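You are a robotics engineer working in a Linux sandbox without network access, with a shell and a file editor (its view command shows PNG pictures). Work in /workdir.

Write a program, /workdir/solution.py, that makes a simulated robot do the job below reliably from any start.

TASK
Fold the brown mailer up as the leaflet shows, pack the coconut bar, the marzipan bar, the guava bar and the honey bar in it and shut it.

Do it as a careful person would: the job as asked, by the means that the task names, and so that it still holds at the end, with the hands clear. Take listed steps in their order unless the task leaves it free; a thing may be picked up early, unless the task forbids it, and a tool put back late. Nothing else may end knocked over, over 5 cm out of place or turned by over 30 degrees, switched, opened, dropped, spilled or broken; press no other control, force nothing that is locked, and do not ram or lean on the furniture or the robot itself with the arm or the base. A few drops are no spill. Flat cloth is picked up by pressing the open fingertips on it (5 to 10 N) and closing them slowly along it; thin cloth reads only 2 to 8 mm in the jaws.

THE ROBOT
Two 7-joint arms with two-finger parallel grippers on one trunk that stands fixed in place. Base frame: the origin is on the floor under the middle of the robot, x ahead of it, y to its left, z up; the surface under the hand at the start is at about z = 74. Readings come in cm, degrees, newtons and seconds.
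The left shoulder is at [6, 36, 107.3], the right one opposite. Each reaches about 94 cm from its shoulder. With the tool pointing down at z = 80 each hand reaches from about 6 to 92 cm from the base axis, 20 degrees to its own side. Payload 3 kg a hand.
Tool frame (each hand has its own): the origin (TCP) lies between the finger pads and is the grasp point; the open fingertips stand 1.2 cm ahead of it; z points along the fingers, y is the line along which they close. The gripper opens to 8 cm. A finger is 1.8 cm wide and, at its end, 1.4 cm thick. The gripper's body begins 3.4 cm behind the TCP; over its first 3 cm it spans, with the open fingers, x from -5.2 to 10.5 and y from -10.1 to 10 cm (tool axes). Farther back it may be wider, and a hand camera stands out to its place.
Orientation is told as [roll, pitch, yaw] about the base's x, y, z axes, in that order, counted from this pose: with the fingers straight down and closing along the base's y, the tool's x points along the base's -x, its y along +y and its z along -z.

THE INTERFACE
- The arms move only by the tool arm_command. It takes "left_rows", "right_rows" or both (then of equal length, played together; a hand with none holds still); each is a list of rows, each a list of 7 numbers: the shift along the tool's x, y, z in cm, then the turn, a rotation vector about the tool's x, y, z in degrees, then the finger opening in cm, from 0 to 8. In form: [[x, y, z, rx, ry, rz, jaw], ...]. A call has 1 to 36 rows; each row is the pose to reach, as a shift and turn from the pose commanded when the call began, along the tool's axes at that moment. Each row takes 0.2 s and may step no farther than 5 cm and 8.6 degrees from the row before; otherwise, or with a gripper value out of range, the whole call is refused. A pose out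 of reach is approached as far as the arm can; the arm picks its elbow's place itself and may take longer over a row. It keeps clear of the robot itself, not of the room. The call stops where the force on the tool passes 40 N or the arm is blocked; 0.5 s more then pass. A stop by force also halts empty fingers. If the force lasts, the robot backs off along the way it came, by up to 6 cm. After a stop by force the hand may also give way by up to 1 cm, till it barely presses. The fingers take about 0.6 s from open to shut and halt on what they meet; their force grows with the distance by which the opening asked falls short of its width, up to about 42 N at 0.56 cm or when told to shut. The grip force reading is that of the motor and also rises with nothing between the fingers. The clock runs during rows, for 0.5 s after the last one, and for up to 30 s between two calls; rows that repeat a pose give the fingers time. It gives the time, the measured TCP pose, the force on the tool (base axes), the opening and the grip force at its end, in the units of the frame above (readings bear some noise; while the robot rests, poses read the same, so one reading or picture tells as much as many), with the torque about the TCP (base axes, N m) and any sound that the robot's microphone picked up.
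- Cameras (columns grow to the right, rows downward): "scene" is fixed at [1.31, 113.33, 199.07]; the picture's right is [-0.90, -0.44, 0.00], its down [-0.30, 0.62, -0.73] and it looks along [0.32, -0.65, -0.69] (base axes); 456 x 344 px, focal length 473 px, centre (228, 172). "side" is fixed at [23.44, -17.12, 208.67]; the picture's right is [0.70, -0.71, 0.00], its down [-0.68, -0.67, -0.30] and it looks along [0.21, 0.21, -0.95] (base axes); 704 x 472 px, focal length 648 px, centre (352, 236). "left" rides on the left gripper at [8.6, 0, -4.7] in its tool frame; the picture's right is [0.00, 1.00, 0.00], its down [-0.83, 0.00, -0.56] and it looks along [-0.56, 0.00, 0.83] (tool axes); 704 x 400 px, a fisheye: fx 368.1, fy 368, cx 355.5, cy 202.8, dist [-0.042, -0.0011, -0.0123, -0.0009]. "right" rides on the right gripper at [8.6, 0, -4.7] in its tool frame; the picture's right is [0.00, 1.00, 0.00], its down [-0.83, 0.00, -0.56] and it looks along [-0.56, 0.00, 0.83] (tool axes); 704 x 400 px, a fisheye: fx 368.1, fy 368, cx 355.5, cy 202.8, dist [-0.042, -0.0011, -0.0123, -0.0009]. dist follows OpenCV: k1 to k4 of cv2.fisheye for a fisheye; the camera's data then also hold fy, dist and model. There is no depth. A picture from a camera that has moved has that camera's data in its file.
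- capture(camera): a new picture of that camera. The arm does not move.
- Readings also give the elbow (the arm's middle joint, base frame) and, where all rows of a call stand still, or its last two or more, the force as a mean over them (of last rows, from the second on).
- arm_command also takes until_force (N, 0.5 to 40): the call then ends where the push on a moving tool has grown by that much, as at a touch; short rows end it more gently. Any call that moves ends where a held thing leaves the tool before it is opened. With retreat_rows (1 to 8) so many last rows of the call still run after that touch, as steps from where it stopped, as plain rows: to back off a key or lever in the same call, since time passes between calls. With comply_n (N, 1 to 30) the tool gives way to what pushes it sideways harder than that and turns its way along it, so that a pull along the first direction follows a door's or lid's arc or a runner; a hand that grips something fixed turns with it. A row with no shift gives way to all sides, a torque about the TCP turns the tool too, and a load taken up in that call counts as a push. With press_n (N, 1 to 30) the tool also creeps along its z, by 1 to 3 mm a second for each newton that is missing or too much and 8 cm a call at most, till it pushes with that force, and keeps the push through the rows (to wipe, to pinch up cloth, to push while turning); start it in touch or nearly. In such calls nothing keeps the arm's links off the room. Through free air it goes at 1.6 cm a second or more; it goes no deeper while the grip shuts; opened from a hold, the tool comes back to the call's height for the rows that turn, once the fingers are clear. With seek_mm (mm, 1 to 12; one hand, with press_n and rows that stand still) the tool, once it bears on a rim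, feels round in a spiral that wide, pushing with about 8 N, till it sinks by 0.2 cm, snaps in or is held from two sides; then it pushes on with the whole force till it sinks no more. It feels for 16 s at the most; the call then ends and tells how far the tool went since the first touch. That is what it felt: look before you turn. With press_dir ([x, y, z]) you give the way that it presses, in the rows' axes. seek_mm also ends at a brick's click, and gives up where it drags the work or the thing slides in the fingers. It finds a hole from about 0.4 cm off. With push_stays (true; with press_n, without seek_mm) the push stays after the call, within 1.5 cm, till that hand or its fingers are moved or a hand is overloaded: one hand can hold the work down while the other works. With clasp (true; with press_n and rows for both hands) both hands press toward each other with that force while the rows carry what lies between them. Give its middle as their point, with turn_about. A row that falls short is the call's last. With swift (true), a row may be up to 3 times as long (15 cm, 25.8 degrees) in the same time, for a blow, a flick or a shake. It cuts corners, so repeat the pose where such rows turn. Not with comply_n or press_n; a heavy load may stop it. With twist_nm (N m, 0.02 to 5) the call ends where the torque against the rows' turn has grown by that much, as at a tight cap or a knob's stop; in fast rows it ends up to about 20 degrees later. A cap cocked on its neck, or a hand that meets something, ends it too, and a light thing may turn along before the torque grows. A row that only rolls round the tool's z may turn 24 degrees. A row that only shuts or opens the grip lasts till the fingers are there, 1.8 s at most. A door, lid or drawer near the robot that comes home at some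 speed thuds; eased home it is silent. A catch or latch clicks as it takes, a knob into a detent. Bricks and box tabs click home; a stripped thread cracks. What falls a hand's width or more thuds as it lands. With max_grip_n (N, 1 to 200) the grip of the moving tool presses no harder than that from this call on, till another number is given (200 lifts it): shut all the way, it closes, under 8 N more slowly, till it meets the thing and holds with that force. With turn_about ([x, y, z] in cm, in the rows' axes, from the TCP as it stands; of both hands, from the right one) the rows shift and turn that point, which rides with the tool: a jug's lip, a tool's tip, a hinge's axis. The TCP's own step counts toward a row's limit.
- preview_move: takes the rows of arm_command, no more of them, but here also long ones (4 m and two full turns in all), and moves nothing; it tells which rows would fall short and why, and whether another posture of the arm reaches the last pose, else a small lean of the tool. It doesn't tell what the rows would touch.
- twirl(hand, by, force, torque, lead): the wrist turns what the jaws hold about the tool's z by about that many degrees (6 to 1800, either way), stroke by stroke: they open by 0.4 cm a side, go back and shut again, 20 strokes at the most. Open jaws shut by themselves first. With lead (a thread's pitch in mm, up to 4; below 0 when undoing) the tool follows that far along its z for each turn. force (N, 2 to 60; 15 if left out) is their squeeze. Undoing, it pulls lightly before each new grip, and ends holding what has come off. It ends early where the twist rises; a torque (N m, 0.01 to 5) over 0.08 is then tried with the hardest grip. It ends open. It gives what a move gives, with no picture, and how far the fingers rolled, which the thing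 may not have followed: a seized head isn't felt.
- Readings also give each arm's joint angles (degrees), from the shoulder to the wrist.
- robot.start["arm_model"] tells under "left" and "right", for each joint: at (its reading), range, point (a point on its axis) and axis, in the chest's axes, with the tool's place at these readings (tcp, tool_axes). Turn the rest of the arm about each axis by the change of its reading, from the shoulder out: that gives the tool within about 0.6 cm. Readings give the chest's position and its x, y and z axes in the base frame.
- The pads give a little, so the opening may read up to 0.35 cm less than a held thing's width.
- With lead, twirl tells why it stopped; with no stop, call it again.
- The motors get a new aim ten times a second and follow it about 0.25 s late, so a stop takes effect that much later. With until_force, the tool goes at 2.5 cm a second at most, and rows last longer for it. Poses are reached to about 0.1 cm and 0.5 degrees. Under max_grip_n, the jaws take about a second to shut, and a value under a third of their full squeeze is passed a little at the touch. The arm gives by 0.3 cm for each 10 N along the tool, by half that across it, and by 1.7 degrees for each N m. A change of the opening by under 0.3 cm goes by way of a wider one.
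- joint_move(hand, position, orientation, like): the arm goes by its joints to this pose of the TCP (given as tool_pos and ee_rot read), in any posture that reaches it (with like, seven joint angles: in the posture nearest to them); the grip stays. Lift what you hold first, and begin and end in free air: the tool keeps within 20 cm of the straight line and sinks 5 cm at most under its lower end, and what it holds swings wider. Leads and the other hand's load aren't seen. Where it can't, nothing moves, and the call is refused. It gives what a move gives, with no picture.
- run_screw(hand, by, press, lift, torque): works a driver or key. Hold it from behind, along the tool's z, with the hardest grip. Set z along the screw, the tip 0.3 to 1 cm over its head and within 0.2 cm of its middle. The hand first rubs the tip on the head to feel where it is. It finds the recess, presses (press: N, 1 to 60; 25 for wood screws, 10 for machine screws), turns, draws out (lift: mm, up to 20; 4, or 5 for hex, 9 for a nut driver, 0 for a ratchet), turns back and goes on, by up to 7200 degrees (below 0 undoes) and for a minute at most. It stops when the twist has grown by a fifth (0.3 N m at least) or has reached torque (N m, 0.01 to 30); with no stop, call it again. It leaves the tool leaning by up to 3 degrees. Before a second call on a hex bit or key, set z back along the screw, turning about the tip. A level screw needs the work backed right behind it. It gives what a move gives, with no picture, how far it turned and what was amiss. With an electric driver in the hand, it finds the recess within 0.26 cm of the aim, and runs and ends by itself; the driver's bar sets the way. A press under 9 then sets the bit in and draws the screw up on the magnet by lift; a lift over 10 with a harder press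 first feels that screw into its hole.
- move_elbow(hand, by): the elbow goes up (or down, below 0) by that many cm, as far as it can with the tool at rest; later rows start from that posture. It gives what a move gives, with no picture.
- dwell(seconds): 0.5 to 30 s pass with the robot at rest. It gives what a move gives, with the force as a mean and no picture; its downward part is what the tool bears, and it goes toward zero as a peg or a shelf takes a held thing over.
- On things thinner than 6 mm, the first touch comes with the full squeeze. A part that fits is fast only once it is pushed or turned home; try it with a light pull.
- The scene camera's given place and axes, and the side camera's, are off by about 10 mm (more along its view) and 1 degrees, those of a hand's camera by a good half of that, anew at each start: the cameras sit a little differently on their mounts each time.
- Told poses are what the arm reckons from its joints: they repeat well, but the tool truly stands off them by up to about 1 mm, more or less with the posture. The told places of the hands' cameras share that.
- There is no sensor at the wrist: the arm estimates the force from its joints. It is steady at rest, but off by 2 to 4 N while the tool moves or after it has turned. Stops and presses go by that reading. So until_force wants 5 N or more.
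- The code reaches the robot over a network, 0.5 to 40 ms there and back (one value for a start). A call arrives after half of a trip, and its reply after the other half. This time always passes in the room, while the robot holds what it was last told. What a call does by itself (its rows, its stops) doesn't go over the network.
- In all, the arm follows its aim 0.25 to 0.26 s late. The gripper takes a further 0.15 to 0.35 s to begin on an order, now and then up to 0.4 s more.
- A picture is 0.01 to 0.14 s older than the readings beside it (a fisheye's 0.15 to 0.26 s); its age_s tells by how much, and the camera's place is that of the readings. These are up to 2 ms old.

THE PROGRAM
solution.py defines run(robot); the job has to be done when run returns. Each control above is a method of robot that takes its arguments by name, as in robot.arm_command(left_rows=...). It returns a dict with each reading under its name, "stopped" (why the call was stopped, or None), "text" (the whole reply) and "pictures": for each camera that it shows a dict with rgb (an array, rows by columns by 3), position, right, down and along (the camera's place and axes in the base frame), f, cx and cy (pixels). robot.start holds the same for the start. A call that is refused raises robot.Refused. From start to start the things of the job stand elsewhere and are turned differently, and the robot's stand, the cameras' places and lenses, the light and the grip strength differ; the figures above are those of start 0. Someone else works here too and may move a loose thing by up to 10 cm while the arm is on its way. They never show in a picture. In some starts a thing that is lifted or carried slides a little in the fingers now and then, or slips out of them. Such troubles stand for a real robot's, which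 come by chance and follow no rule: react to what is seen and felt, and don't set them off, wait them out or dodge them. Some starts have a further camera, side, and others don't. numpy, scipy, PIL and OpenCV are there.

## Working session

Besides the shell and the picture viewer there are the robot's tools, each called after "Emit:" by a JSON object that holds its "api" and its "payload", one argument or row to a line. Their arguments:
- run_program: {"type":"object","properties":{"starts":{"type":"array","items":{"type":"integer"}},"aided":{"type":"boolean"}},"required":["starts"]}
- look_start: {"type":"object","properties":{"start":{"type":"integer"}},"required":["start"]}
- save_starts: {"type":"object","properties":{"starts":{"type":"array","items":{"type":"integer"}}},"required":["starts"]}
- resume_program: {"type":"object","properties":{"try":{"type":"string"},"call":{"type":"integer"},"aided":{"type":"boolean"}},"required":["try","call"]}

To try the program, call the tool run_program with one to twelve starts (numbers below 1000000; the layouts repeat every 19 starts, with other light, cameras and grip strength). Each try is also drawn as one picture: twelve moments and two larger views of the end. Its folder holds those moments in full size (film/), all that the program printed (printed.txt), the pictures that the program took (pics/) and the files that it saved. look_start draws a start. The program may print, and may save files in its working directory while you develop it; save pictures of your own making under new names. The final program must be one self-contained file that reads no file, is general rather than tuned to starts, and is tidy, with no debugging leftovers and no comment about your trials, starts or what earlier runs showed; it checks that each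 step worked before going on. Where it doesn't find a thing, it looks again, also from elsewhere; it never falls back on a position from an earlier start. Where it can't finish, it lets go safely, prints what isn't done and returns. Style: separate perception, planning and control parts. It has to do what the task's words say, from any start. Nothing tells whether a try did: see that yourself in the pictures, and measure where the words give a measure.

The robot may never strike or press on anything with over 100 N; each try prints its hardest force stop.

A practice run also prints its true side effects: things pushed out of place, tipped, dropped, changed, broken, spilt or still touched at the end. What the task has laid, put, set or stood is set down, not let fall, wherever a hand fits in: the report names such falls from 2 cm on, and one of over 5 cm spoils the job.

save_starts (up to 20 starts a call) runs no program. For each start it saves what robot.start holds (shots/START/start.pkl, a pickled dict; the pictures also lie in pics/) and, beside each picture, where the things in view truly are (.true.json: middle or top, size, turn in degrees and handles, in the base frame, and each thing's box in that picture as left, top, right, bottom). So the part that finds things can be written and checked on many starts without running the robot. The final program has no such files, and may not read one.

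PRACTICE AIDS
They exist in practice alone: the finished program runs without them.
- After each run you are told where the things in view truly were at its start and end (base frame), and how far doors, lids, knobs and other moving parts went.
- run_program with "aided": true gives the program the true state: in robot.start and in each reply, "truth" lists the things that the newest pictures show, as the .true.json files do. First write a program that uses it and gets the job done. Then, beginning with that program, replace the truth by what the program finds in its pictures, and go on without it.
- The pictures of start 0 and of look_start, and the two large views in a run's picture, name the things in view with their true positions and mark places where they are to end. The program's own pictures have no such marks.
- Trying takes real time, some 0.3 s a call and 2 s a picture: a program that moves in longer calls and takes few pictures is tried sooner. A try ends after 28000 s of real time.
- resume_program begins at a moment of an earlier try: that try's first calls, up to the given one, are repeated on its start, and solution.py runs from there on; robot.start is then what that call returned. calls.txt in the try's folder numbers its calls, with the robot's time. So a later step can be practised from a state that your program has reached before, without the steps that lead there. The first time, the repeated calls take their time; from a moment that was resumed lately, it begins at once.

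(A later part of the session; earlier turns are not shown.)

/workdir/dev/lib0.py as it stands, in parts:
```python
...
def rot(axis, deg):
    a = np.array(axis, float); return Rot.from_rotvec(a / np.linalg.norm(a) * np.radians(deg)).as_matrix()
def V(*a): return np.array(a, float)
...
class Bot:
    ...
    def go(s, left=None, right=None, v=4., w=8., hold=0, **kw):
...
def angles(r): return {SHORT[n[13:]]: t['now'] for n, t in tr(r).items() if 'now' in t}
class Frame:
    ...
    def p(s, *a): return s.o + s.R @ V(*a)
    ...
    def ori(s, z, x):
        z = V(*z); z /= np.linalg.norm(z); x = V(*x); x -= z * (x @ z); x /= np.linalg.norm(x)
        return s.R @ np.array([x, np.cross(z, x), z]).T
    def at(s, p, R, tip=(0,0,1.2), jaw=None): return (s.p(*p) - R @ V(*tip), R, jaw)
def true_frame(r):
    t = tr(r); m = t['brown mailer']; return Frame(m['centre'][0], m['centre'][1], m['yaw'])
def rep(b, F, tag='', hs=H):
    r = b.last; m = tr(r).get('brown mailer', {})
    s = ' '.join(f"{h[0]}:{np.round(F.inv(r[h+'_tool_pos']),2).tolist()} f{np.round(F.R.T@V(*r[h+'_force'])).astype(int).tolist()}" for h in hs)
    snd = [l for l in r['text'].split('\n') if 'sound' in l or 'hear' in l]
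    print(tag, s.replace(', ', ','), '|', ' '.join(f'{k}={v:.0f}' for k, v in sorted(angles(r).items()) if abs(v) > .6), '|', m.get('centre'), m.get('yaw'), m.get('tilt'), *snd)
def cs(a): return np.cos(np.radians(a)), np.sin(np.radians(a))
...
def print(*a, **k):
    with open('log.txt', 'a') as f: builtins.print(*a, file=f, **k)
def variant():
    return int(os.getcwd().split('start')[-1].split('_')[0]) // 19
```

Emit:
{"api": "run_program", "payload": {
  "starts": [0,19,38,57],
  "aided": true
}}

```text
start 0: the program crashed; ended at 6 s after 4 calls; force stops 1, the hardest at 40 N; side effects: parcel is still touched; picture: runs/008_start0/film.png
truly, at the start (base frame, cm): brown mailer middle [46.9, 6.9, 74.1], turned -70.0 degrees; coconut bar middle [59.1, 29.3, 74.8], turned 174.0 degrees; brown mailer inside top [47.3, 7.1, 74.3], turned -70.0 degrees; marzipan bar middle [47.0, 33.0, 74.8], turned 114.0 degrees; guava bar middle [51.0, -27.0, 74.8], turned 122.0 degrees; honey bar middle [74.7, -16.6, 74.8], turned -131.0 degrees; brown mailer left back ear middle [49.8, 20.5, 74.1], turned to 0.0 degrees (shut 90.0, open 0.0); brown mailer left lid wing middle [57.5, 22.0, 74.1], turned to 0.0 degrees (shut 90.0, open 0.0); brown mailer left inner wall middle [40.7, 23.6, 74.1], turned to 0.0 degrees (shut 90.0, open 0.0); brown mailer left wall top middle [41.6, 21.1, 74.1], turned to 0.0 degrees (shut 90.0, open 0.0); brown mailer left outer wall middle [42.6, 18.5, 74.1], turned to -0.0 degrees (shut 90.0, open 0.0); brown mailer right inner wall middle [53.1, -9.7, 74.1], turned to 0.0 degrees (shut 90.0, open 0.0); brown mailer right wall top middle [52.2, -7.2, 74.1], turned to 0.0 degrees (shut 90.0, open 0.0); brown mailer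 left front ear middle [35.8, 15.3, 74.1], turned to -0.0 degrees (shut 90.0, open 0.0); brown mailer back wall middle [54.0, 9.6, 74.1], turned to -0.0 degrees (shut 90.0, open 0.0); brown mailer lid middle [61.0, 12.2, 74.1], turned to -0.0 degrees (shut 90.0, open 0.0)
truly, at the end (base frame, cm): brown mailer middle [47.0, 7.0, 74.1], turned -70.0 degrees; coconut bar middle [59.1, 29.3, 74.8], turned 174.0 degrees; brown mailer inside top [47.4, 7.2, 74.3], turned -70.0 degrees; marzipan bar middle [47.0, 33.0, 74.8], turned 114.0 degrees; guava bar middle [51.0, -27.0, 74.8], turned 122.0 degrees; honey bar middle [74.7, -16.6, 74.8], turned -131.0 degrees; brown mailer front wall middle [39.9, 4.4, 74.2], turned to 0.1 degrees (shut 90.0, open 0.0); brown mailer right front ear middle [44.1, -6.6, 74.2], turned to 0.1 degrees (shut 90.0, open 0.0); brown mailer right outer wall middle [51.3, -4.5, 74.2], turned to 0.1 degrees (shut 90.0, open 0.0); brown mailer right wall top middle [52.3, -7.1, 74.2], turned to -0.0 degrees (shut 90.0, open 0.0); brown mailer left front ear middle [35.9, 15.4, 74.2], turned to 0.0 degrees (shut 90.0, open 0.0); brown mailer back wall middle [54.1, 9.7, 74.1], turned to -0.0 degrees (shut 90.0, open 0.0); brown mailer right inner wall middle [53.2, -9.7, 74.2], turned to -0.0 degrees (shut 90.0, open 0.0); brown mailer left outer wall middle [42.7, 18.5, 74.2], turned to 0.0 degrees (shut 90.0, open 0.0); brown mailer right back ear middle [58.1, -1.4, 74.2], turned to 0.0 degrees (shut 90.0, open 0.0); brown mailer left wall top middle [41.7, 21.2, 74.2], turned to -0.0 degrees (shut 90.0, open 0.0)
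truly, parts that move: brown mailer left back ear turns from 90 (shut) to 0 (open) degrees: 0 at the start, 0 to 0 on the way, 0 at the end; brown mailer left lid wing turns from 90 (shut) to 0 (open) degrees: 0 at the start, 0 to 0 on the way, 0 at the end; brown mailer left inner wall turns from 90 (shut) to 0 (open) degrees: 0 at the start, 0 to 0 on the way, 0 at the end; brown mailer left wall top turns from 90 (shut) to 0 (open) degrees: 0 at the start, 0 to 0 on the way, -0 at the end; brown mailer left outer wall turns from 90 (shut) to 0 (open) degrees: -0 at the start, -0 to -0 on the way, 0 at the end; brown mailer right inner wall turns from 90 (shut) to 0 (open) degrees: 0 at the start, 0 to 0 on the way, -0 at the end; brown mailer right wall top turns from 90 (shut) to 0 (open) degrees: 0 at the start, 0 to 0 on the way, -0 at the end; brown mailer left front ear turns from 90 (shut) to 0 (open) degrees: -0 at the start, -0 to -0 on the way, 0 at the end
Traceback (most recent call last):
  File "solution.py", line 98, in run
    r=b.go(right=(None,None,3.5),hold=1,max_grip_n=14); rep(b,F,0,['right']); g(r)
  File "solution.py", line 52, in go
    return s.play(paths, **kw)
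           ~~~~~~^^^^^^^^^^^^^
  File "solution.py", line 33, in play
    if 'until_force' not in kw: raise RuntimeError('stop')
                                ^^^^^^^^^^^^^^^^^^^^^^^^^^
RuntimeError: stop

start 19: the program ran to its end; ended at 18 s after 14 calls; force stops 0; side effects: parcel is still touched; picture: runs/008_start19/film.png
truly, at the start (base frame, cm): brown mailer middle [46.9, 6.9, 74.1], turned -70.0 degrees; coconut bar middle [59.1, 29.3, 74.8], turned 174.0 degrees; brown mailer inside top [47.3, 7.1, 74.3], turned -70.0 degrees; marzipan bar middle [47.0, 33.0, 74.8], turned 114.0 degrees; guava bar middle [51.0, -27.0, 74.8], turned 122.0 degrees; honey bar middle [74.7, -16.6, 74.8], turned -131.0 degrees; brown mailer left lid wing middle [57.5, 22.0, 74.1], turned to 0.0 degrees (shut 90.0, open 0.0); brown mailer left back ear middle [49.8, 20.5, 74.1], turned to 0.0 degrees (shut 90.0, open 0.0); brown mailer left inner wall middle [40.7, 23.6, 74.1], turned to 0.0 degrees (shut 90.0, open 0.0); brown mailer left wall top middle [41.6, 21.1, 74.1], turned to 0.0 degrees (shut 90.0, open 0.0); brown mailer left outer wall middle [42.6, 18.5, 74.1], turned to -0.0 degrees (shut 90.0, open 0.0); brown mailer lid middle [61.0, 12.2, 74.1], turned to -0.0 degrees (shut 90.0, open 0.0); brown mailer tuck flap middle [67.6, 14.6, 74.1], turned to -0.0 degrees (shut 90.0, open 0.0); brown mailer right inner wall middle [53.1, -9.7, 74.1], turned to 0.0 degrees (shut 90.0, open 0.0); brown mailer back wall middle [54.0, 9.6, 74.1], turned to -0.0 degrees (shut 90.0, open 0.0); brown mailer right wall top middle [52.2, -7.2, 74.1], turned to 0.0 degrees (shut 90.0, open 0.0)
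truly, at the end (base frame, cm): brown mailer middle [46.9, 7.0, 74.1], turned -70.0 degrees; coconut bar middle [59.1, 29.3, 74.8], turned 174.0 degrees; brown mailer inside top [47.3, 7.1, 74.3], turned -70.0 degrees; marzipan bar middle [47.0, 33.0, 74.8], turned 114.0 degrees; guava bar middle [51.0, -27.0, 74.8], turned 122.0 degrees; honey bar middle [74.7, -16.6, 74.8], turned -131.0 degrees; brown mailer back wall middle [54.1, 9.6, 74.1], turned to 0.0 degrees (shut 90.0, open 0.0); brown mailer right inner wall middle [53.1, -9.7, 74.3], turned to -1.6 degrees (shut 90.0, open 0.0); brown mailer right wall top middle [52.2, -7.2, 74.2], turned to 3.5 degrees (shut 90.0, open 0.0); brown mailer right outer wall middle [51.2, -4.6, 74.2], turned to 0.1 degrees (shut 90.0, open 0.0); brown mailer front wall middle [39.8, 4.3, 74.2], turned to 0.0 degrees (shut 90.0, open 0.0); brown mailer right back ear middle [58.0, -1.4, 74.2], turned to 0.0 degrees (shut 90.0, open 0.0); brown mailer lid middle [61.0, 12.2, 74.2], turned to -0.0 degrees (shut 90.0, open 0.0); brown mailer right front ear middle [44.0, -6.6, 74.2], turned to 0.0 degrees (shut 90.0, open 0.0); brown mailer left outer wall middle [42.6, 18.5, 74.2], turned to 0.0 degrees (shut 90.0, open 0.0); brown mailer left back ear middle [49.8, 20.5, 74.2], turned to 0.0 degrees (shut 90.0, open 0.0)
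truly, parts that move: brown mailer left lid wing turns from 90 (shut) to 0 (open) degrees: 0 at the start, 0 to 0 on the way, 0 at the end; brown mailer left back ear turns from 90 (shut) to 0 (open) degrees: 0 at the start, 0 to 0 on the way, 0 at the end; brown mailer left inner wall turns from 90 (shut) to 0 (open) degrees: 0 at the start, 0 to 0 on the way, 0 at the end; brown mailer left wall top turns from 90 (shut) to 0 (open) degrees: 0 at the start, 0 to 0 on the way, 0 at the end; brown mailer left outer wall turns from 90 (shut) to 0 (open) degrees: -0 at the start, -0 to -0 on the way, 0 at the end; brown mailer lid turns from 90 (shut) to 0 (open) degrees: -0 at the start, -0 to -0 on the way, -0 at the end; brown mailer tuck flap turns from 90 (shut) to 0 (open) degrees: -0 at the start, -0 to -0 on the way, -0 at the end; brown mailer right inner wall turns from 90 (shut) to 0 (open) degrees: 0 at the start, -1.6 to 14.6 on the way, -1.6 at the end

start 38: the program ran to its end; ended at 18 s after 12 calls; force stops 0; side effects: parcel is still touched; picture: runs/008_start38/film.png
truly, at the start (base frame, cm): brown mailer middle [46.9, 7.0, 74.1], turned -70.0 degrees; coconut bar middle [59.1, 29.3, 74.8], turned 174.0 degrees; brown mailer inside top [47.3, 7.1, 74.3], turned -70.0 degrees; marzipan bar middle [47.0, 33.0, 74.8], turned 114.0 degrees; guava bar middle [51.0, -26.9, 74.8], turned 122.0 degrees; honey bar middle [74.7, -16.6, 74.8], turned -131.0 degrees; brown mailer left lid wing middle [57.5, 22.0, 74.1], turned to 0.0 degrees (shut 90.0, open 0.0); brown mailer right inner wall middle [53.1, -9.7, 74.1], turned to 0.0 degrees (shut 90.0, open 0.0); brown mailer left back ear middle [49.8, 20.5, 74.1],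 turned to 0.0 degrees (shut 90.0, open 0.0); brown mailer right wall top middle [52.2, -7.2, 74.1], turned to 0.0 degrees (shut 90.0, open 0.0); brown mailer left inner wall middle [40.7, 23.6, 74.1], turned to 0.0 degrees (shut 90.0, open 0.0); brown mailer right outer wall middle [51.2, -4.6, 74.1], turned to -0.0 degrees (shut 90.0, open 0.0); brown mailer right back ear middle [58.0, -1.4, 74.1], turned to 0.0 degrees (shut 90.0, open 0.0); brown mailer left wall top middle [41.6, 21.1, 74.1], turned to 0.0 degrees (shut 90.0, open 0.0); brown mailer left outer wall middle [42.6, 18.5, 74.1], turned to -0.0 degrees (shut 90.0, open 0.0); brown mailer right lid wing middle [64.8, 2.5, 74.1], turned to 0.0 degrees (shut 90.0, open 0.0)
truly, at the end (base frame, cm): brown mailer middle [46.8, 6.9, 74.1], turned -69.0 degrees; coconut bar middle [59.1, 29.3, 74.8], turned 174.0 degrees; brown mailer inside top [47.2, 7.1, 74.3], turned -69.0 degrees; marzipan bar middle [47.0, 33.0, 74.8], turned 114.0 degrees; guava bar middle [51.0, -26.9, 74.8], turned 122.0 degrees; honey bar middle [74.7, -16.6, 74.8], turned -131.0 degrees; brown mailer back wall middle [53.9, 9.7, 74.1], turned to 0.0 degrees (shut 90.0, open 0.0); brown mailer front wall middle [39.7, 4.2, 74.2], turned to 0.1 degrees (shut 90.0, open 0.0); brown mailer right outer wall middle [51.2, -4.6, 74.2], turned to 0.1 degrees (shut 90.0, open 0.0); brown mailer right back ear middle [58.0, -1.3, 74.2], turned to 0.0 degrees (shut 90.0, open 0.0); brown mailer right front ear middle [44.0, -6.7, 74.2], turned to 0.0 degrees (shut 90.0, open 0.0); brown mailer right wall top middle [52.2, -7.2, 74.2], turned to -0.0 degrees (shut 90.0, open 0.0); brown mailer tuck flap middle [67.4, 14.8, 75.5], turned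 to 0.5 degrees (shut 90.0, open 0.0); brown mailer left outer wall middle [42.4, 18.4, 74.1], turned to 0.0 degrees (shut 90.0, open 0.0); brown mailer lid middle [60.8, 12.3, 74.7], turned to 6.5 degrees (shut 90.0, open 0.0); brown mailer left back ear middle [49.6, 20.5, 74.2], turned to 0.0 degrees (shut 90.0, open 0.0)
truly, parts that move: brown mailer left lid wing turns from 90 (shut) to 0 (open) degrees: 0 at the start, 0 to 0 on the way, -0 at the end; brown mailer right inner wall turns from 90 (shut) to 0 (open) degrees: 0 at the start, 0 to 0 on the way, 0 at the end; brown mailer left back ear turns from 90 (shut) to 0 (open) degrees: 0 at the start, 0 to 0 on the way, 0 at the end; brown mailer right wall top turns from 90 (shut) to 0 (open) degrees: 0 at the start, 0 to 0 on the way, -0 at the end; brown mailer left inner wall turns from 90 (shut) to 0 (open) degrees: 0 at the start, 0 to 0 on the way, 0 at the end; brown mailer right outer wall turns from 90 (shut) to 0 (open) degrees: -0 at the start, -0 to 0.1 on the way, 0.1 at the end; brown mailer right back ear turns from 90 (shut) to 0 (open) degrees: 0 at the start, 0 to 0 on the way, 0 at the end; brown mailer left wall top turns from 90 (shut) to 0 (open) degrees: 0 at the start, 0 to 0 on the way, 0 at the end

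start 57: the program crashed; ended at 12 s after 7 calls; force stops 1, the hardest at 40 N; side effects: parcel is still touched; picture: runs/008_start57/film.png
truly, at the start (base frame, cm): brown mailer middle [46.9, 6.9, 74.1], turned -70.0 degrees; coconut bar middle [59.1, 29.3, 74.8], turned 174.0 degrees; brown mailer inside top [47.3, 7.1, 74.3], turned -70.0 degrees; marzipan bar middle [47.0, 33.0, 74.8], turned 114.0 degrees; guava bar middle [51.0, -27.0, 74.8], turned 122.0 degrees; honey bar middle [74.7, -16.6, 74.8], turned -131.0 degrees; brown mailer left back ear middle [49.8, 20.5, 74.1], turned to 0.0 degrees (shut 90.0, open 0.0); brown mailer left lid wing middle [57.5, 22.0, 74.1], turned to 0.0 degrees (shut 90.0, open 0.0); brown mailer left wall top middle [41.6, 21.1, 74.1], turned to 0.0 degrees (shut 90.0, open 0.0); brown mailer left inner wall middle [40.7, 23.6, 74.1], turned to 0.0 degrees (shut 90.0, open 0.0); brown mailer left outer wall middle [42.6, 18.5, 74.1], turned to -0.0 degrees (shut 90.0, open 0.0); brown mailer right inner wall middle [53.1, -9.7, 74.1], turned to 0.0 degrees (shut 90.0, open 0.0); brown mailer lid middle [61.0, 12.2, 74.1], turned to -0.0 degrees (shut 90.0, open 0.0); brown mailer back wall middle [54.0, 9.6, 74.1], turned to -0.0 degrees (shut 90.0, open 0.0); brown mailer right wall top middle [52.2, -7.2, 74.1], turned to 0.0 degrees (shut 90.0, open 0.0); brown mailer tuck flap middle [67.6, 14.6, 74.1], turned to -0.0 degrees (shut 90.0, open 0.0)
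truly, at the end (base frame, cm): brown mailer middle [46.5, 7.6, 74.1], turned -82.0 degrees; coconut bar middle [59.1, 29.3, 74.8], turned 174.0 degrees; brown mailer inside top [46.9, 7.6, 74.3], turned -82.0 degrees; marzipan bar middle [47.0, 33.0, 74.8], turned 114.0 degrees; guava bar middle [51.0, -27.0, 74.8], turned 122.0 degrees; honey bar middle [74.7, -16.6, 74.8], turned -131.0 degrees; brown mailer back wall middle [54.0, 8.7, 74.1], turned to 0.0 degrees (shut 90.0, open 0.0); brown mailer front wall middle [39.0, 6.5, 74.2], turned to 0.1 degrees (shut 90.0, open 0.0); brown mailer lid middle [61.4, 9.8, 74.2], turned to 0.0 degrees (shut 90.0, open 0.0); brown mailer right back ear middle [55.6, -2.9, 74.2], turned to 0.1 degrees (shut 90.0, open 0.0); brown mailer right outer wall middle [48.3, -4.6, 74.2], turned to 0.1 degrees (shut 90.0, open 0.0); brown mailer left back ear middle [52.2, 20.2, 74.2], turned to 0.2 degrees (shut 90.0, open 0.0); brown mailer left outer wall middle [44.7, 19.7, 74.2], turned to 0.1 degrees (shut 90.0, open 0.0); brown mailer right wall top middle [48.7, -7.4, 74.2], turned to -0.0 degrees (shut 90.0, open 0.0); brown mailer right lid wing middle [63.0, -0.6, 74.2], turned to 0.0 degrees (shut 90.0, open 0.0); brown mailer right front ear middle [40.8, -5.1, 74.2], turned to 0.1 degrees (shut 90.0, open 0.0)
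truly, parts that move: brown mailer left back ear turns from 90 (shut) to 0 (open) degrees: 0 at the start, 0 to 0.2 on the way, 0.2 at the end; brown mailer left lid wing turns from 90 (shut) to 0 (open) degrees: 0 at the start, 0 to 0.1 on the way, 0.1 at the end; brown mailer left wall top turns from 90 (shut) to 0 (open) degrees: 0 at the start, 0 to 0 on the way, -0 at the end; brown mailer left inner wall turns from 90 (shut) to 0 (open) degrees: 0 at the start, 0 to 0 on the way, 0 at the end; brown mailer left outer wall turns from 90 (shut) to 0 (open) degrees: -0 at the start, -0 to 0.1 on the way, 0.1 at the end; brown mailer right inner wall turns from 90 (shut) to 0 (open) degrees: 0 at the start, 0 to 0 on the way, 0 at the end; brown mailer lid turns from 90 (shut) to 0 (open) degrees: -0 at the start, -0 to -0 on the way, 0 at the end; brown mailer back wall turns from 90 (shut) to 0 (open) degrees: -0 at the start, -0 to -0 on the way, 0 at the end
Traceback (most recent call last):
  File "solution.py", line 145, in run
    r=b.go(right=(b.cmd['right'][0]+V(5,-5,0),),v=1.5); rep(b,F,'shift',['right']); g(r)
  File "solution.py", line 52, in go
    return s.play(paths, **kw)
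           ~~~~~~^^^^^^^^^^^^^
  File "solution.py", line 33, in play
    if 'until_force' not in kw: raise RuntimeError('stop')
                                ^^^^^^^^^^^^^^^^^^^^^^^^^^
RuntimeError: stop
```

```bash
cd /workdir; tail -n 50 runs/008*/log.txt
```

```text
==> runs/008_start0/log.txt <==
0 r:[3.16,-7.37,1.38] f[7,-9,27] |  | [47.0, 7.0, 74.1] -70.0 0
  !! 3 ['stops so far: 1, the hardest at 40 N', 'stopped in row 1 (right hand): the force on the tool passed its limit at 40 N (the readings are from after the stop); the commanded pose is now the measured one']

==> runs/008_start19/log.txt <==
0 l:[2.29,2.51,1.68] f[-5,-6,20] r:[20.96,2.81,1.24] f[9,-1,0] |  | [46.9, 6.9, 74.1] -70.0 0
10 l:[2.27,2.52,1.68] f[-6,-5,21] r:[20.72,2.84,2.89] f[10,-1,-4] | ri=10 rt=10 | [46.9, 7.0, 74.1] -70.0 0
20 l:[2.27,2.52,1.68] f[-5,-5,20] r:[20.15,2.81,4.57] f[6,-1,-4] | ri=14 ro=5 rt=14 | [46.9, 7.0, 74.1] -70.0 0
30 l:[2.27,2.52,1.68] f[-6,-5,19] r:[19.3,2.82,6.08] f[4,0,-4] | ri=15 ro=12 rt=20 | [46.9, 7.0, 74.1] -70.0 0
40 l:[2.27,2.53,1.68] f[-6,-5,20] r:[18.14,2.83,7.43] f[0,0,-4] | ri=-2 rt=4 | [46.9, 7.0, 74.1] -70.0 0
50 l:[2.27,2.53,1.68] f[-5,-5,21] r:[16.96,2.81,8.67] f[0,1,-3] | ri=-2 rt=4 | [46.9, 7.0, 74.1] -70.0 0
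60 l:[2.27,2.53,1.68] f[-5,-6,21] r:[15.56,2.81,9.63] f[1,0,-4] | ri=-2 rt=4 | [46.9, 7.0, 74.1] -70.0 0
rel l:[2.28,2.54,1.68] f[-4,-5,20] r:[18.86,2.82,9.33] f[0,0,-4] | ri=-2 rt=4 | [46.9, 7.0, 74.1] -70.0 0

==> runs/008_start38/log.txt <==
0 l:[-2.24,25.01,1.33] f[-2,13,0] r:[1.96,0.45,1.71] f[2,-6,18] |  | [46.8, 6.9, 74.1] -69.0 0
10 l:[-2.26,24.67,4.65] f[-4,13,2] r:[1.95,0.44,1.71] f[2,-5,17] | B=5 L=7 T=1 | [46.8, 6.9, 74.1] -69.0 0
20 l:[-2.21,23.73,7.74] f[-4,12,3] r:[1.96,0.44,1.71] f[3,-7,18] | B=8 L=14 T=5 | [46.8, 6.9, 74.1] -69.0 0
30 l:[-2.16,22.23,10.61] f[-4,7,3] r:[1.96,0.44,1.71] f[2,-6,19] | B=11 L=23 T=6 | [46.8, 6.9, 74.1] -69.0 0
40 l:[-1.94,20.08,13.09] f[-1,1,0] r:[1.96,0.45,1.71] f[1,-5,18] | L=6 | [46.8, 6.9, 74.1] -69.0 0
50 l:[-2.0,17.77,15.34] f[-1,1,0] r:[1.95,0.46,1.71] f[1,-4,16] | L=6 | [46.8, 6.9, 74.1] -69.0 0
rel l:[-2.03,20.52,15.73] f[-1,0,1] r:[1.95,0.46,1.71] f[2,-4,19] | L=6 | [46.8, 6.9, 74.1] -69.0 0

==> runs/008_start57/log.txt <==
0 r:[-0.06,3.05,1.46] f[2,-5,13] |  | [46.9, 7.0, 74.1] -70.0 0
     8.01 0.1 [0.65, -0.41, -0.16]
-45 r:[-0.07,3.04,1.46] f[2,-1,12] |  | [46.8, 7.2, 74.1] -73.0 0
     8.01 0.1 [0.63, -0.38, 0.13]
-90 r:[-0.06,3.01,1.47] f[2,-1,11] |  | [46.5, 7.5, 74.1] -78.0 0
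     7.99 0.0 [0.5, -0.22, 0.09]
-135 r:[0.04,3.1,1.47] f[3,-1,8] |  | [46.2, 7.8, 74.1] -82.0 0
     7.96 0.0 [0.06, 0.16, 0.19]
  !! 6 ['stops so far: 1, the hardest at 40 N', 'stopped in row 3 (right hand): the force on the tool passed its limit at 40 N (the readings are from after the stop); the commanded pose is now the measured one']
```

```bash
cd /workdir; ls runs/008_start57/film runs/008_start57/pics/*.png; cat runs/008_start57/calls.txt; python3 -c "
import cv2,numpy as np
cv2.imwrite('v/a.png',np.vstack([cv2.imread('runs/008_start%d/film.png'%k)[600:] for k in (57,0)]))"
```

```text
runs/008_start57/pics/000_left.png
runs/008_start57/pics/000_right.png
runs/008_start57/pics/000_scene.png
runs/008_start57/pics/000_side.png
runs/008_start57/pics/002_right.png

runs/008_start57/film:
00_0s.png
01_0s.png
02_5s.png
03_5s.png
04_5s.png
05_5s.png
06_11s.png
07_11s.png
08_11s.png
09_11s.png
10_12s.png
11_12s.png
1 4.0 s arm_command
2 4.0 s capture
3 5.1 s arm_command
4 7.2 s arm_command
5 9.3 s arm_command
6 11.4 s arm_command
7 12.3 s arm_command
```

View /workdir/v/a.png

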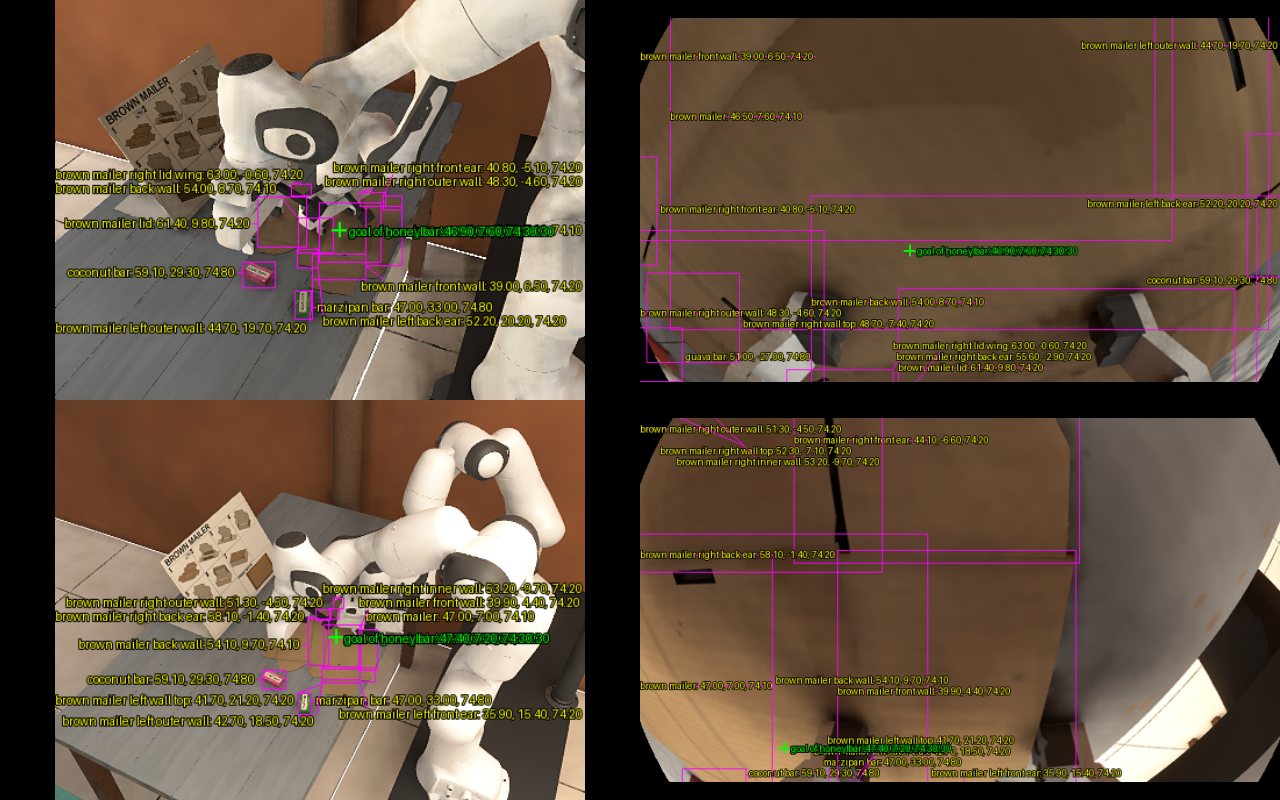

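```bash
cd /workdir && sed -i "s/if 'until_force' not in kw: raise RuntimeError('stop')/if 'until_force' not in kw and getattr(s,'strict',1): raise Halt()/" dev/lib0.py && cat >> dev/lib0.py <<'EOF'
class Halt(Exception): pass
def run(robot):
    try: main(robot)
    except Halt:
        print('HALT'); robot.capture(camera='left'); robot.capture(camera='right')
def g(r,h='right'): print('    jaw',r[h+'_gripper_width'],r[h+'_finger_force'],r[h+'_moment'])
EOF
cat > dev/e8.py <<'EOF'
def main(robot):
    b = Bot(robot); F = Frame(46.9, 6.93, -69.7); k=variant()
    T=(-.9,0,1.2)
    if k==0:
        R1 = F.ori((0,0,-1),(1,0,0)); RR=rot(F.R[:,0],1.)@R1; TI=(0,-2.9,1.2)
        b.go(left=[(V(50,30,100),)]*2,right=[F.at((3.2,-4.6,10),RR,TI,5.8),F.at((3.2,-4.6,1),RR,TI,5.8)]); robot.capture(camera='right')
        b.go(right=F.at((3.2,-4.6,0),RR,TI,5.8),v=.5); rep(b,F,0,['right'])
        r=b.go(right=(None,None,3.5),hold=1,max_grip_n=7); rep(b,F,0,['right']); g(r)
        b.go(right=F.at((3.2,-4.6,-.6),RR,TI),v=.3,max_grip_n=14); rep(b,F,0,['right']); g(b.last)
        p0=b.cmd['right'][0]; pv=F.p(3.2,-3.9,-.6)
        for a in (5,10,15,20,26,32):
            Q=rot(F.R[:,0],-a)
            r=b.go(right=(pv+Q@(p0-pv),Q@RR),w=2); rep(b,F,a,['right']); g(r)
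        robot.capture(camera='right')
        r=b.go(right=(b.cmd['right'][0]+V(0,0,1.3),None,8),hold=3); rep(b,F,'open',['right'])
        RL = F.ori((0,-.64,-.77),(0,-1,0)); R2=F.ori((0,.4,-.9),(0,-1,0))
        b.go(right=[F.at((3,-9,8),RR,T),F.at((5,-12,6),R2,T,0)])
        b.go(left=[F.at((0,4,10),RL,T,0),F.at((0,4,1),RL,T,0)])
        b.go(left=F.at((0,4,-.6),RL,T,0),v=.5); F=true_frame(b.last)
        def arc(a,r=4.2): return F.at((5,-5.15-r*cs(a)[0]-.15*cs(a)[1],.15+r*cs(a)[1]-.15*cs(a)[0]),R2,T if a<150 else (.9,0,1.2))
        b.go(right=F.at((5,-11,.8),R2,T))
        b.go(right=F.at((5,-9.5,.8),R2,T),v=.4); rep(b,F,'in')
        lo=15
        for a in (45,90,135,175):
            b.go(right=[arc(x) for x in range(lo,a,10)]+[arc(a)],hold=4); rep(b,F,a)
            if angles(b.last)['F']<10: break
            lo=max(10,int(a*.6)-25)
            b.go(right=[arc(x) for x in range(a,lo,-15)]+[arc(lo)],hold=4); rep(b,F,'back')
        else: b.last=robot.dwell(seconds=8); rep(b,F,'dw')
    else:
        b.strict=0
        R1 = F.ori((0,0,-1),(0,-1,0)); R2=F.ori((0,-.5,-.87),(0,-1,0)); R3=rot(F.R[:,1],15)@R1
        b.go(left=(V(50,40,100),),right=F.at((0,0,10),R1,jaw=0)); robot.capture(camera='right')
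        for nm,R,tip,x in (('flat',R1,(0,0,1.2),0),('tilt',R2,T,0),('side',R3,(0,-1.4,1.2),0),('table',R1,(0,0,1.2),26)):
            b.go(right=F.at((x,0,1.5),R,tip),hold=3); rep(b,F,nm,['right'])
            z=-.1 if x==0 else -.4
            b.go(right=F.at((x,0,z),R,tip),v=.5,hold=2); rep(b,F,'press',['right'])
            for d in ((1.5,0),(0,0),(0,1.5),(0,0)):
                b.go(right=F.at((x+d[0],d[1],z),R,tip),v=.3); rep(b,F,d,['right'])
            b.go(right=F.at((x,0,1.5),R,tip))
EOF
cat dev/lib0.py dev/e8.py > solution.py
```

```text
(no output)
```

Emit:
{"api": "run_program", "payload": {
  "starts": [0,19],
  "aided": true
}}

```text
start 0: the program ran to its end; ended at 31 s after 19 calls; force stops 0; side effects: parcel is still touched; picture: runs/009_start0/film.png
truly, at the start (base frame, cm): brown mailer middle [46.9, 6.9, 74.1], turned -70.0 degrees; coconut bar middle [59.1, 29.3, 74.8], turned 174.0 degrees; brown mailer inside top [47.3, 7.1, 74.3], turned -70.0 degrees; marzipan bar middle [47.0, 33.0, 74.8], turned 114.0 degrees; guava bar middle [51.0, -27.0, 74.8], turned 122.0 degrees; honey bar middle [74.7, -16.6, 74.8], turned -131.0 degrees; brown mailer left back ear middle [49.8, 20.5, 74.1], turned to 0.0 degrees (shut 90.0, open 0.0); brown mailer left lid wing middle [57.5, 22.0, 74.1], turned to 0.0 degrees (shut 90.0, open 0.0); brown mailer left inner wall middle [40.7, 23.6, 74.1], turned to 0.0 degrees (shut 90.0, open 0.0); brown mailer left wall top middle [41.6, 21.1, 74.1], turned to 0.0 degrees (shut 90.0, open 0.0); brown mailer left outer wall middle [42.6, 18.5, 74.1], turned to -0.0 degrees (shut 90.0, open 0.0); brown mailer right inner wall middle [53.1, -9.7, 74.1], turned to 0.0 degrees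 (shut 90.0, open 0.0); brown mailer right wall top middle [52.2, -7.2, 74.1], turned to 0.0 degrees (shut 90.0, open 0.0); brown mailer left front ear middle [35.8, 15.3, 74.1], turned to -0.0 degrees (shut 90.0, open 0.0); brown mailer back wall middle [54.0, 9.6, 74.1], turned to -0.0 degrees (shut 90.0, open 0.0); brown mailer lid middle [61.0, 12.2, 74.1], turned to -0.0 degrees (shut 90.0, open 0.0)
truly, at the end (base frame, cm): brown mailer middle [49.5, 8.0, 74.1], turned -69.0 degrees; coconut bar middle [59.1, 29.3, 74.8], turned 174.0 degrees; brown mailer inside top [49.9, 8.1, 74.3], turned -69.0 degrees; marzipan bar middle [47.0, 33.0, 74.8], turned 114.0 degrees; guava bar middle [51.0, -27.0, 74.8], turned 122.0 degrees; honey bar middle [74.7, -16.6, 74.8], turned -131.0 degrees; brown mailer front wall middle [42.4, 5.3, 74.2], turned to 0.4 degrees (shut 90.0, open 0.0); brown mailer back wall middle [56.7, 10.7, 74.1], turned to 0.0 degrees (shut 90.0, open 0.0); brown mailer right front ear middle [46.7, -5.6, 74.2], turned to 0.2 degrees (shut 90.0, open 0.0); brown mailer right outer wall middle [53.9, -3.5, 74.2], turned to 0.2 degrees (shut 90.0, open 0.0); brown mailer left outer wall middle [45.2, 19.5, 74.2], turned to 0.2 degrees (shut 90.0, open 0.0); brown mailer right back ear middle [60.6, -0.3, 74.1], turned to 0.0 degrees (shut 90.0, open 0.0); brown mailer left back ear middle [52.4, 21.6, 74.1], turned to 0.0 degrees (shut 90.0, open 0.0); brown mailer lid middle [63.6, 13.3, 74.2], turned to 0.0 degrees (shut 90.0, open 0.0); brown mailer right wall top middle [54.8, -6.1, 74.2], turned to -0.0 degrees (shut 90.0, open 0.0); brown mailer left front ear middle [38.4, 16.3, 74.2], turned to 0.0 degrees (shut 90.0, open 0.0)
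truly, parts that move: brown mailer left back ear turns from 90 (shut) to 0 (open) degrees: 0 at the start, 0 to 0 on the way, 0 at the end; brown mailer left lid wing turns from 90 (shut) to 0 (open) degrees: 0 at the start, 0 to 0 on the way, 0 at the end; brown mailer left inner wall turns from 90 (shut) to 0 (open) degrees: 0 at the start, 0 to 0 on the way, 0 at the end; brown mailer left wall top turns from 90 (shut) to 0 (open) degrees: 0 at the start, 0 to 0 on the way, -0 at the end; brown mailer left outer wall turns from 90 (shut) to 0 (open) degrees: -0 at the start, -0 to 0.3 on the way, 0.2 at the end; brown mailer right inner wall turns from 90 (shut) to 0 (open) degrees: 0 at the start, 0 to 0 on the way, -0 at the end; brown mailer right wall top turns from 90 (shut) to 0 (open) degrees: 0 at the start, 0 to 0 on the way, -0 at the end; brown mailer left front ear turns from 90 (shut) to 0 (open) degrees: -0 at the start, -0 to -0 on the way, 0 at the end

start 19: the program ran to its end; ended at 44 s after 30 calls; force stops 3, the hardest at 40 N; side effects: none; picture: runs/009_start19/film.png
truly, at the start (base frame, cm): brown mailer middle [46.9, 6.9, 74.1], turned -70.0 degrees; coconut bar middle [59.1, 29.3, 74.8], turned 174.0 degrees; brown mailer inside top [47.3, 7.1, 74.3], turned -70.0 degrees; marzipan bar middle [47.0, 33.0, 74.8], turned 114.0 degrees; guava bar middle [51.0, -27.0, 74.8], turned 122.0 degrees; honey bar middle [74.7, -16.6, 74.8], turned -131.0 degrees; brown mailer left lid wing middle [57.5, 22.0, 74.1], turned to 0.0 degrees (shut 90.0, open 0.0); brown mailer left back ear middle [49.8, 20.5, 74.1], turned to 0.0 degrees (shut 90.0, open 0.0); brown mailer left inner wall middle [40.7, 23.6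, 74.1], turned to 0.0 degrees (shut 90.0, open 0.0); brown mailer left wall top middle [41.6, 21.1, 74.1], turned to 0.0 degrees (shut 90.0, open 0.0); brown mailer left outer wall middle [42.6, 18.5, 74.1], turned to -0.0 degrees (shut 90.0, open 0.0); brown mailer lid middle [61.0, 12.2, 74.1], turned to -0.0 degrees (shut 90.0, open 0.0); brown mailer tuck flap middle [67.6, 14.6, 74.1], turned to -0.0 degrees (shut 90.0, open 0.0); brown mailer right inner wall middle [53.1, -9.7, 74.1], turned to 0.0 degrees (shut 90.0, open 0.0); brown mailer back wall middle [54.0, 9.6, 74.1], turned to -0.0 degrees (shut 90.0, open 0.0); brown mailer right wall top middle [52.2, -7.2, 74.1], turned to 0.0 degrees (shut 90.0, open 0.0)
truly, at the end (base frame, cm): brown mailer middle [47.5, 7.6, 74.2], turned -68.0 degrees; coconut bar middle [59.1, 29.3, 74.8], turned 174.0 degrees; brown mailer inside top [47.9, 7.7, 74.3], turned -68.0 degrees; marzipan bar middle [47.0, 33.0, 74.8], turned 114.0 degrees; guava bar middle [51.0, -27.0, 74.8], turned 122.0 degrees; honey bar middle [74.7, -16.6, 74.8], turned -131.0 degrees; brown mailer right inner wall middle [54.1, -9.0, 74.2], turned to 0.0 degrees (shut 90.0, open 0.0); brown mailer right wall top middle [53.1, -6.4, 74.2], turned to 0.0 degrees (shut 90.0, open 0.0); brown mailer right outer wall middle [52.1, -3.9, 74.2], turned to 0.1 degrees (shut 90.0, open 0.0); brown mailer right front ear middle [44.9, -6.1, 74.2], turned to 0.0 degrees (shut 90.0, open 0.0); brown mailer right back ear middle [58.8, -0.5, 74.2], turned to 0.0 degrees (shut 90.0, open 0.0); brown mailer right lid wing middle [65.5, 3.5, 74.2], turned to 0.0 degrees (shut 90.0, open 0.0); brown mailer front wall middle [40.5, 4.8, 74.2], turned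 to 0.1 degrees (shut 90.0, open 0.0); brown mailer back wall middle [54.6, 10.4, 74.2], turned to 0.0 degrees (shut 90.0, open 0.0); brown mailer lid middle [61.5, 13.1, 74.2], turned to -0.0 degrees (shut 90.0, open 0.0); brown mailer left inner wall middle [40.9, 24.1, 74.2], turned to 0.0 degrees (shut 90.0, open 0.0)
truly, parts that move: brown mailer left lid wing turns from 90 (shut) to 0 (open) degrees: 0 at the start, 0 to 0 on the way, 0 at the end; brown mailer left back ear turns from 90 (shut) to 0 (open) degrees: 0 at the start, 0 to 0.1 on the way, 0.1 at the end; brown mailer left inner wall turns from 90 (shut) to 0 (open) degrees: 0 at the start, 0 to 0 on the way, 0 at the end; brown mailer left wall top turns from 90 (shut) to 0 (open) degrees: 0 at the start, 0 to 0 on the way, 0 at the end; brown mailer left outer wall turns from 90 (shut) to 0 (open) degrees: -0 at the start, -0 to 0.1 on the way, 0 at the end; brown mailer lid turns from 90 (shut) to 0 (open) degrees: -0 at the start, -0 to -0 on the way, -0 at the end; brown mailer tuck flap turns from 90 (shut) to 0 (open) degrees: -0 at the start, -0 to -0 on the way, -0 at the end; brown mailer right inner wall turns from 90 (shut) to 0 (open) degrees: 0 at the start, 0 to 0 on the way, 0 at the end
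```

```bash
cd /workdir; tail -n 50 runs/009*/log.txt
```

```text
==> runs/009_start0/log.txt <==
0 r:[3.21,-7.44,1.44] f[3,-3,9] |  | [46.9, 7.0, 74.1] -70.0 0
0 r:[3.21,-7.43,1.46] f[2,0,7] |  | [47.7, 7.3, 74.2] -70.0 0
    jaw 3.56 2.6 [0.06, 0.39, 0.33]
0 r:[3.21,-7.44,1.42] f[7,-5,22] |  | [47.7, 7.3, 74.1] -70.0 0
    jaw 3.56 2.3 [0.2, 0.13, 0.39]
5 r:[3.2,-7.27,1.61] f[5,-4,20] |  | [47.7, 7.3, 74.1] -70.0 0
    jaw 3.41 0.0 [0.0, 0.14, 0.37]
10 r:[3.19,-7.11,1.82] f[5,-4,16] |  | [47.7, 7.3, 74.1] -70.0 0
    jaw 3.41 0.1 [0.09, 0.06, 0.37]
15 r:[3.19,-6.98,2.04] f[3,-3,11] |  | [47.7, 7.3, 74.1] -70.0 0
    jaw 3.41 0.0 [-0.11, 0.12, 0.37]
20 r:[3.17,-6.79,2.26] f[5,-2,13] |  | [47.7, 7.3, 74.2] -70.0 0
    jaw 3.41 0.1 [-0.03, 0.25, 0.18]
26 r:[3.19,-6.53,2.54] f[4,-3,14] |  | [47.7, 7.3, 74.1] -70.0 0
    jaw 3.39 0.1 [0.0, 0.12, 0.05]
32 r:[3.16,-6.28,2.71] f[2,-4,12] |  | [47.7, 7.3, 74.2] -70.0 0
    jaw 3.39 0.0 [0.05, 0.01, 0.24]
open r:[3.06,-6.32,3.86] f[2,-4,11] |  | [49.3, 8.1, 74.2] -70.0 0
in l:[0.09,1.27,1.77] f[-5,-6,27] r:[4.93,-10.8,1.55] f[0,-2,1] |  | [49.5, 8.0, 74.1] -69.0 0
45 l:[0.1,1.28,1.77] f[-5,-6,27] r:[4.96,-9.56,3.71] f[-1,-1,0] |  | [49.5, 8.0, 74.1] -69.0 0

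==> runs/009_start19/log.txt <==
flat r:[-0.04,0.01,2.72] f[-1,0,-1] |  | [46.9, 6.9, 74.1] -70.0 0
press r:[0.0,0.04,1.49] f[1,-2,9] |  | [46.9, 6.9, 74.1] -70.0 0
(1.5, 0) r:[1.26,0.06,1.53] f[-4,-2,8] |  | [47.3, 6.2, 74.1] -69.0 0
(0, 0) r:[0.18,0.06,1.49] f[5,-2,11] |  | [47.1, 6.9, 74.1] -69.0 0
  !! 6 ['stops so far: 1, the hardest at 40 N', 'stopped in row 5 (right hand): the force on the tool passed its limit at 40 N (the readings are from after the stop); the commanded pose is now the measured one']
(0, 1.5) r:[-0.06,1.05,1.5] f[0,0,-1] |  | [47.6, 7.2, 74.1] -69.0 0
  !! 7 ['stops so far: 1, the hardest at 40 N']
(0, 0) r:[0.01,0.19,1.51] f[1,3,8] |  | [47.2, 7.1, 74.1] -69.0 0
  !! 8 ['stops so far: 1, the hardest at 40 N']
  !! 9 ['stops so far: 1, the hardest at 40 N']
tilt r:[-0.03,-0.16,2.97] f[-1,0,0] |  | [47.2, 7.0, 74.1] -69.0 0
  !! 10 ['stops so far: 1, the hardest at 40 N']
press r:[-0.04,-0.13,1.76] f[2,-5,10] |  | [47.2, 7.1, 74.1] -69.0 0
  !! 11 ['stops so far: 1, the hardest at 40 N']
(1.5, 0) r:[1.27,-0.02,1.78] f[-5,0,8] |  | [47.5, 6.3, 74.1] -69.0 0
  !! 12 ['stops so far: 1, the hardest at 40 N']
(0, 0) r:[0.13,0.06,1.76] f[5,0,10] |  | [47.3, 7.1, 74.1] -69.0 0
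  !! 13 ['stops so far: 1, the hardest at 40 N']
(0, 1.5) r:[-0.12,1.26,1.77] f[-2,-6,10] |  | [48.1, 7.6, 74.1] -69.0 0
  !! 14 ['stops so far: 1, the hardest at 40 N']
(0, 0) r:[-0.08,0.17,1.78] f[-1,3,8] |  | [47.4, 7.4, 74.1] -69.0 0
  !! 15 ['stops so far: 1, the hardest at 40 N']
  !! 16 ['stops so far: 1, the hardest at 40 N']
side r:[-1.04,0.01,3.03] f[2,-1,0] |  | [47.3, 7.3, 74.1] -69.0 0
  !! 17 ['stops so far: 1, the hardest at 40 N']
press r:[-1.1,0.01,1.74] f[3,-4,9] |  | [47.3, 7.3, 74.1] -69.0 0
  !! 18 ['stops so far: 1, the hardest at 40 N']
(1.5, 0) r:[0.3,0.04,1.76] f[-2,-1,6] |  | [47.7, 6.5, 74.1] -68.0 0
  !! 19 ['stops so far: 1, the hardest at 40 N']
(0, 0) r:[-0.96,0.1,1.76] f[5,1,8] |  | [47.5, 7.2, 74.1] -69.0 0
  !! 20 ['stops so far: 1, the hardest at 40 N']
(0, 1.5) r:[-1.1,1.49,1.73] f[1,-4,8] |  | [48.4, 7.9, 74.1] -68.0 0
  !! 21 ['stops so far: 1, the hardest at 40 N']
(0, 0) r:[-1.04,0.2,1.76] f[2,4,8] |  | [47.6, 7.6, 74.1] -68.0 0
  !! 22 ['stops so far: 1, the hardest at 40 N']
  !! 23 ['stops so far: 1, the hardest at 40 N']
table r:[25.93,0.04,2.69] f[0,0,-1] |  | [47.5, 7.6, 74.2] -68.0 0
  !! 24 ['stops so far: 1, the hardest at 40 N']
press r:[25.97,0.06,1.2] f[0,-4,10] |  | [47.5, 7.6, 74.2] -68.0 0
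  !! 25 ['stops so far: 2, the hardest at 40 N', 'stopped in row 5 (right hand): the force on the tool passed its limit at 40 N (the readings are from after the stop); the commanded pose is now the measured one']
(1.5, 0) r:[26.32,0.05,1.19] f[0,-1,0] |  | [47.5, 7.6, 74.2] -68.0 0
  !! 26 ['stops so far: 2, the hardest at 40 N']
(0, 0) r:[26.3,0.07,1.18] f[6,-2,9] |  | [47.5, 7.6, 74.2] -68.0 0
  !! 27 ['stops so far: 3, the hardest at 40 N', 'stopped in row 3 (right hand): the force on the tool passed its limit at 40 N (the readings are from after the stop); the commanded pose is now the measured one']
(0, 1.5) r:[26.12,0.28,1.21] f[0,0,0] |  | [47.5, 7.6, 74.2] -68.0 0
  !! 28 ['stops so far: 3, the hardest at 40 N']
(0, 0) r:[26.2,0.2,1.21] f[3,1,8] |  | [47.5, 7.6, 74.2] -68.0 0
  !! 29 ['stops so far: 3, the hardest at 40 N']
```

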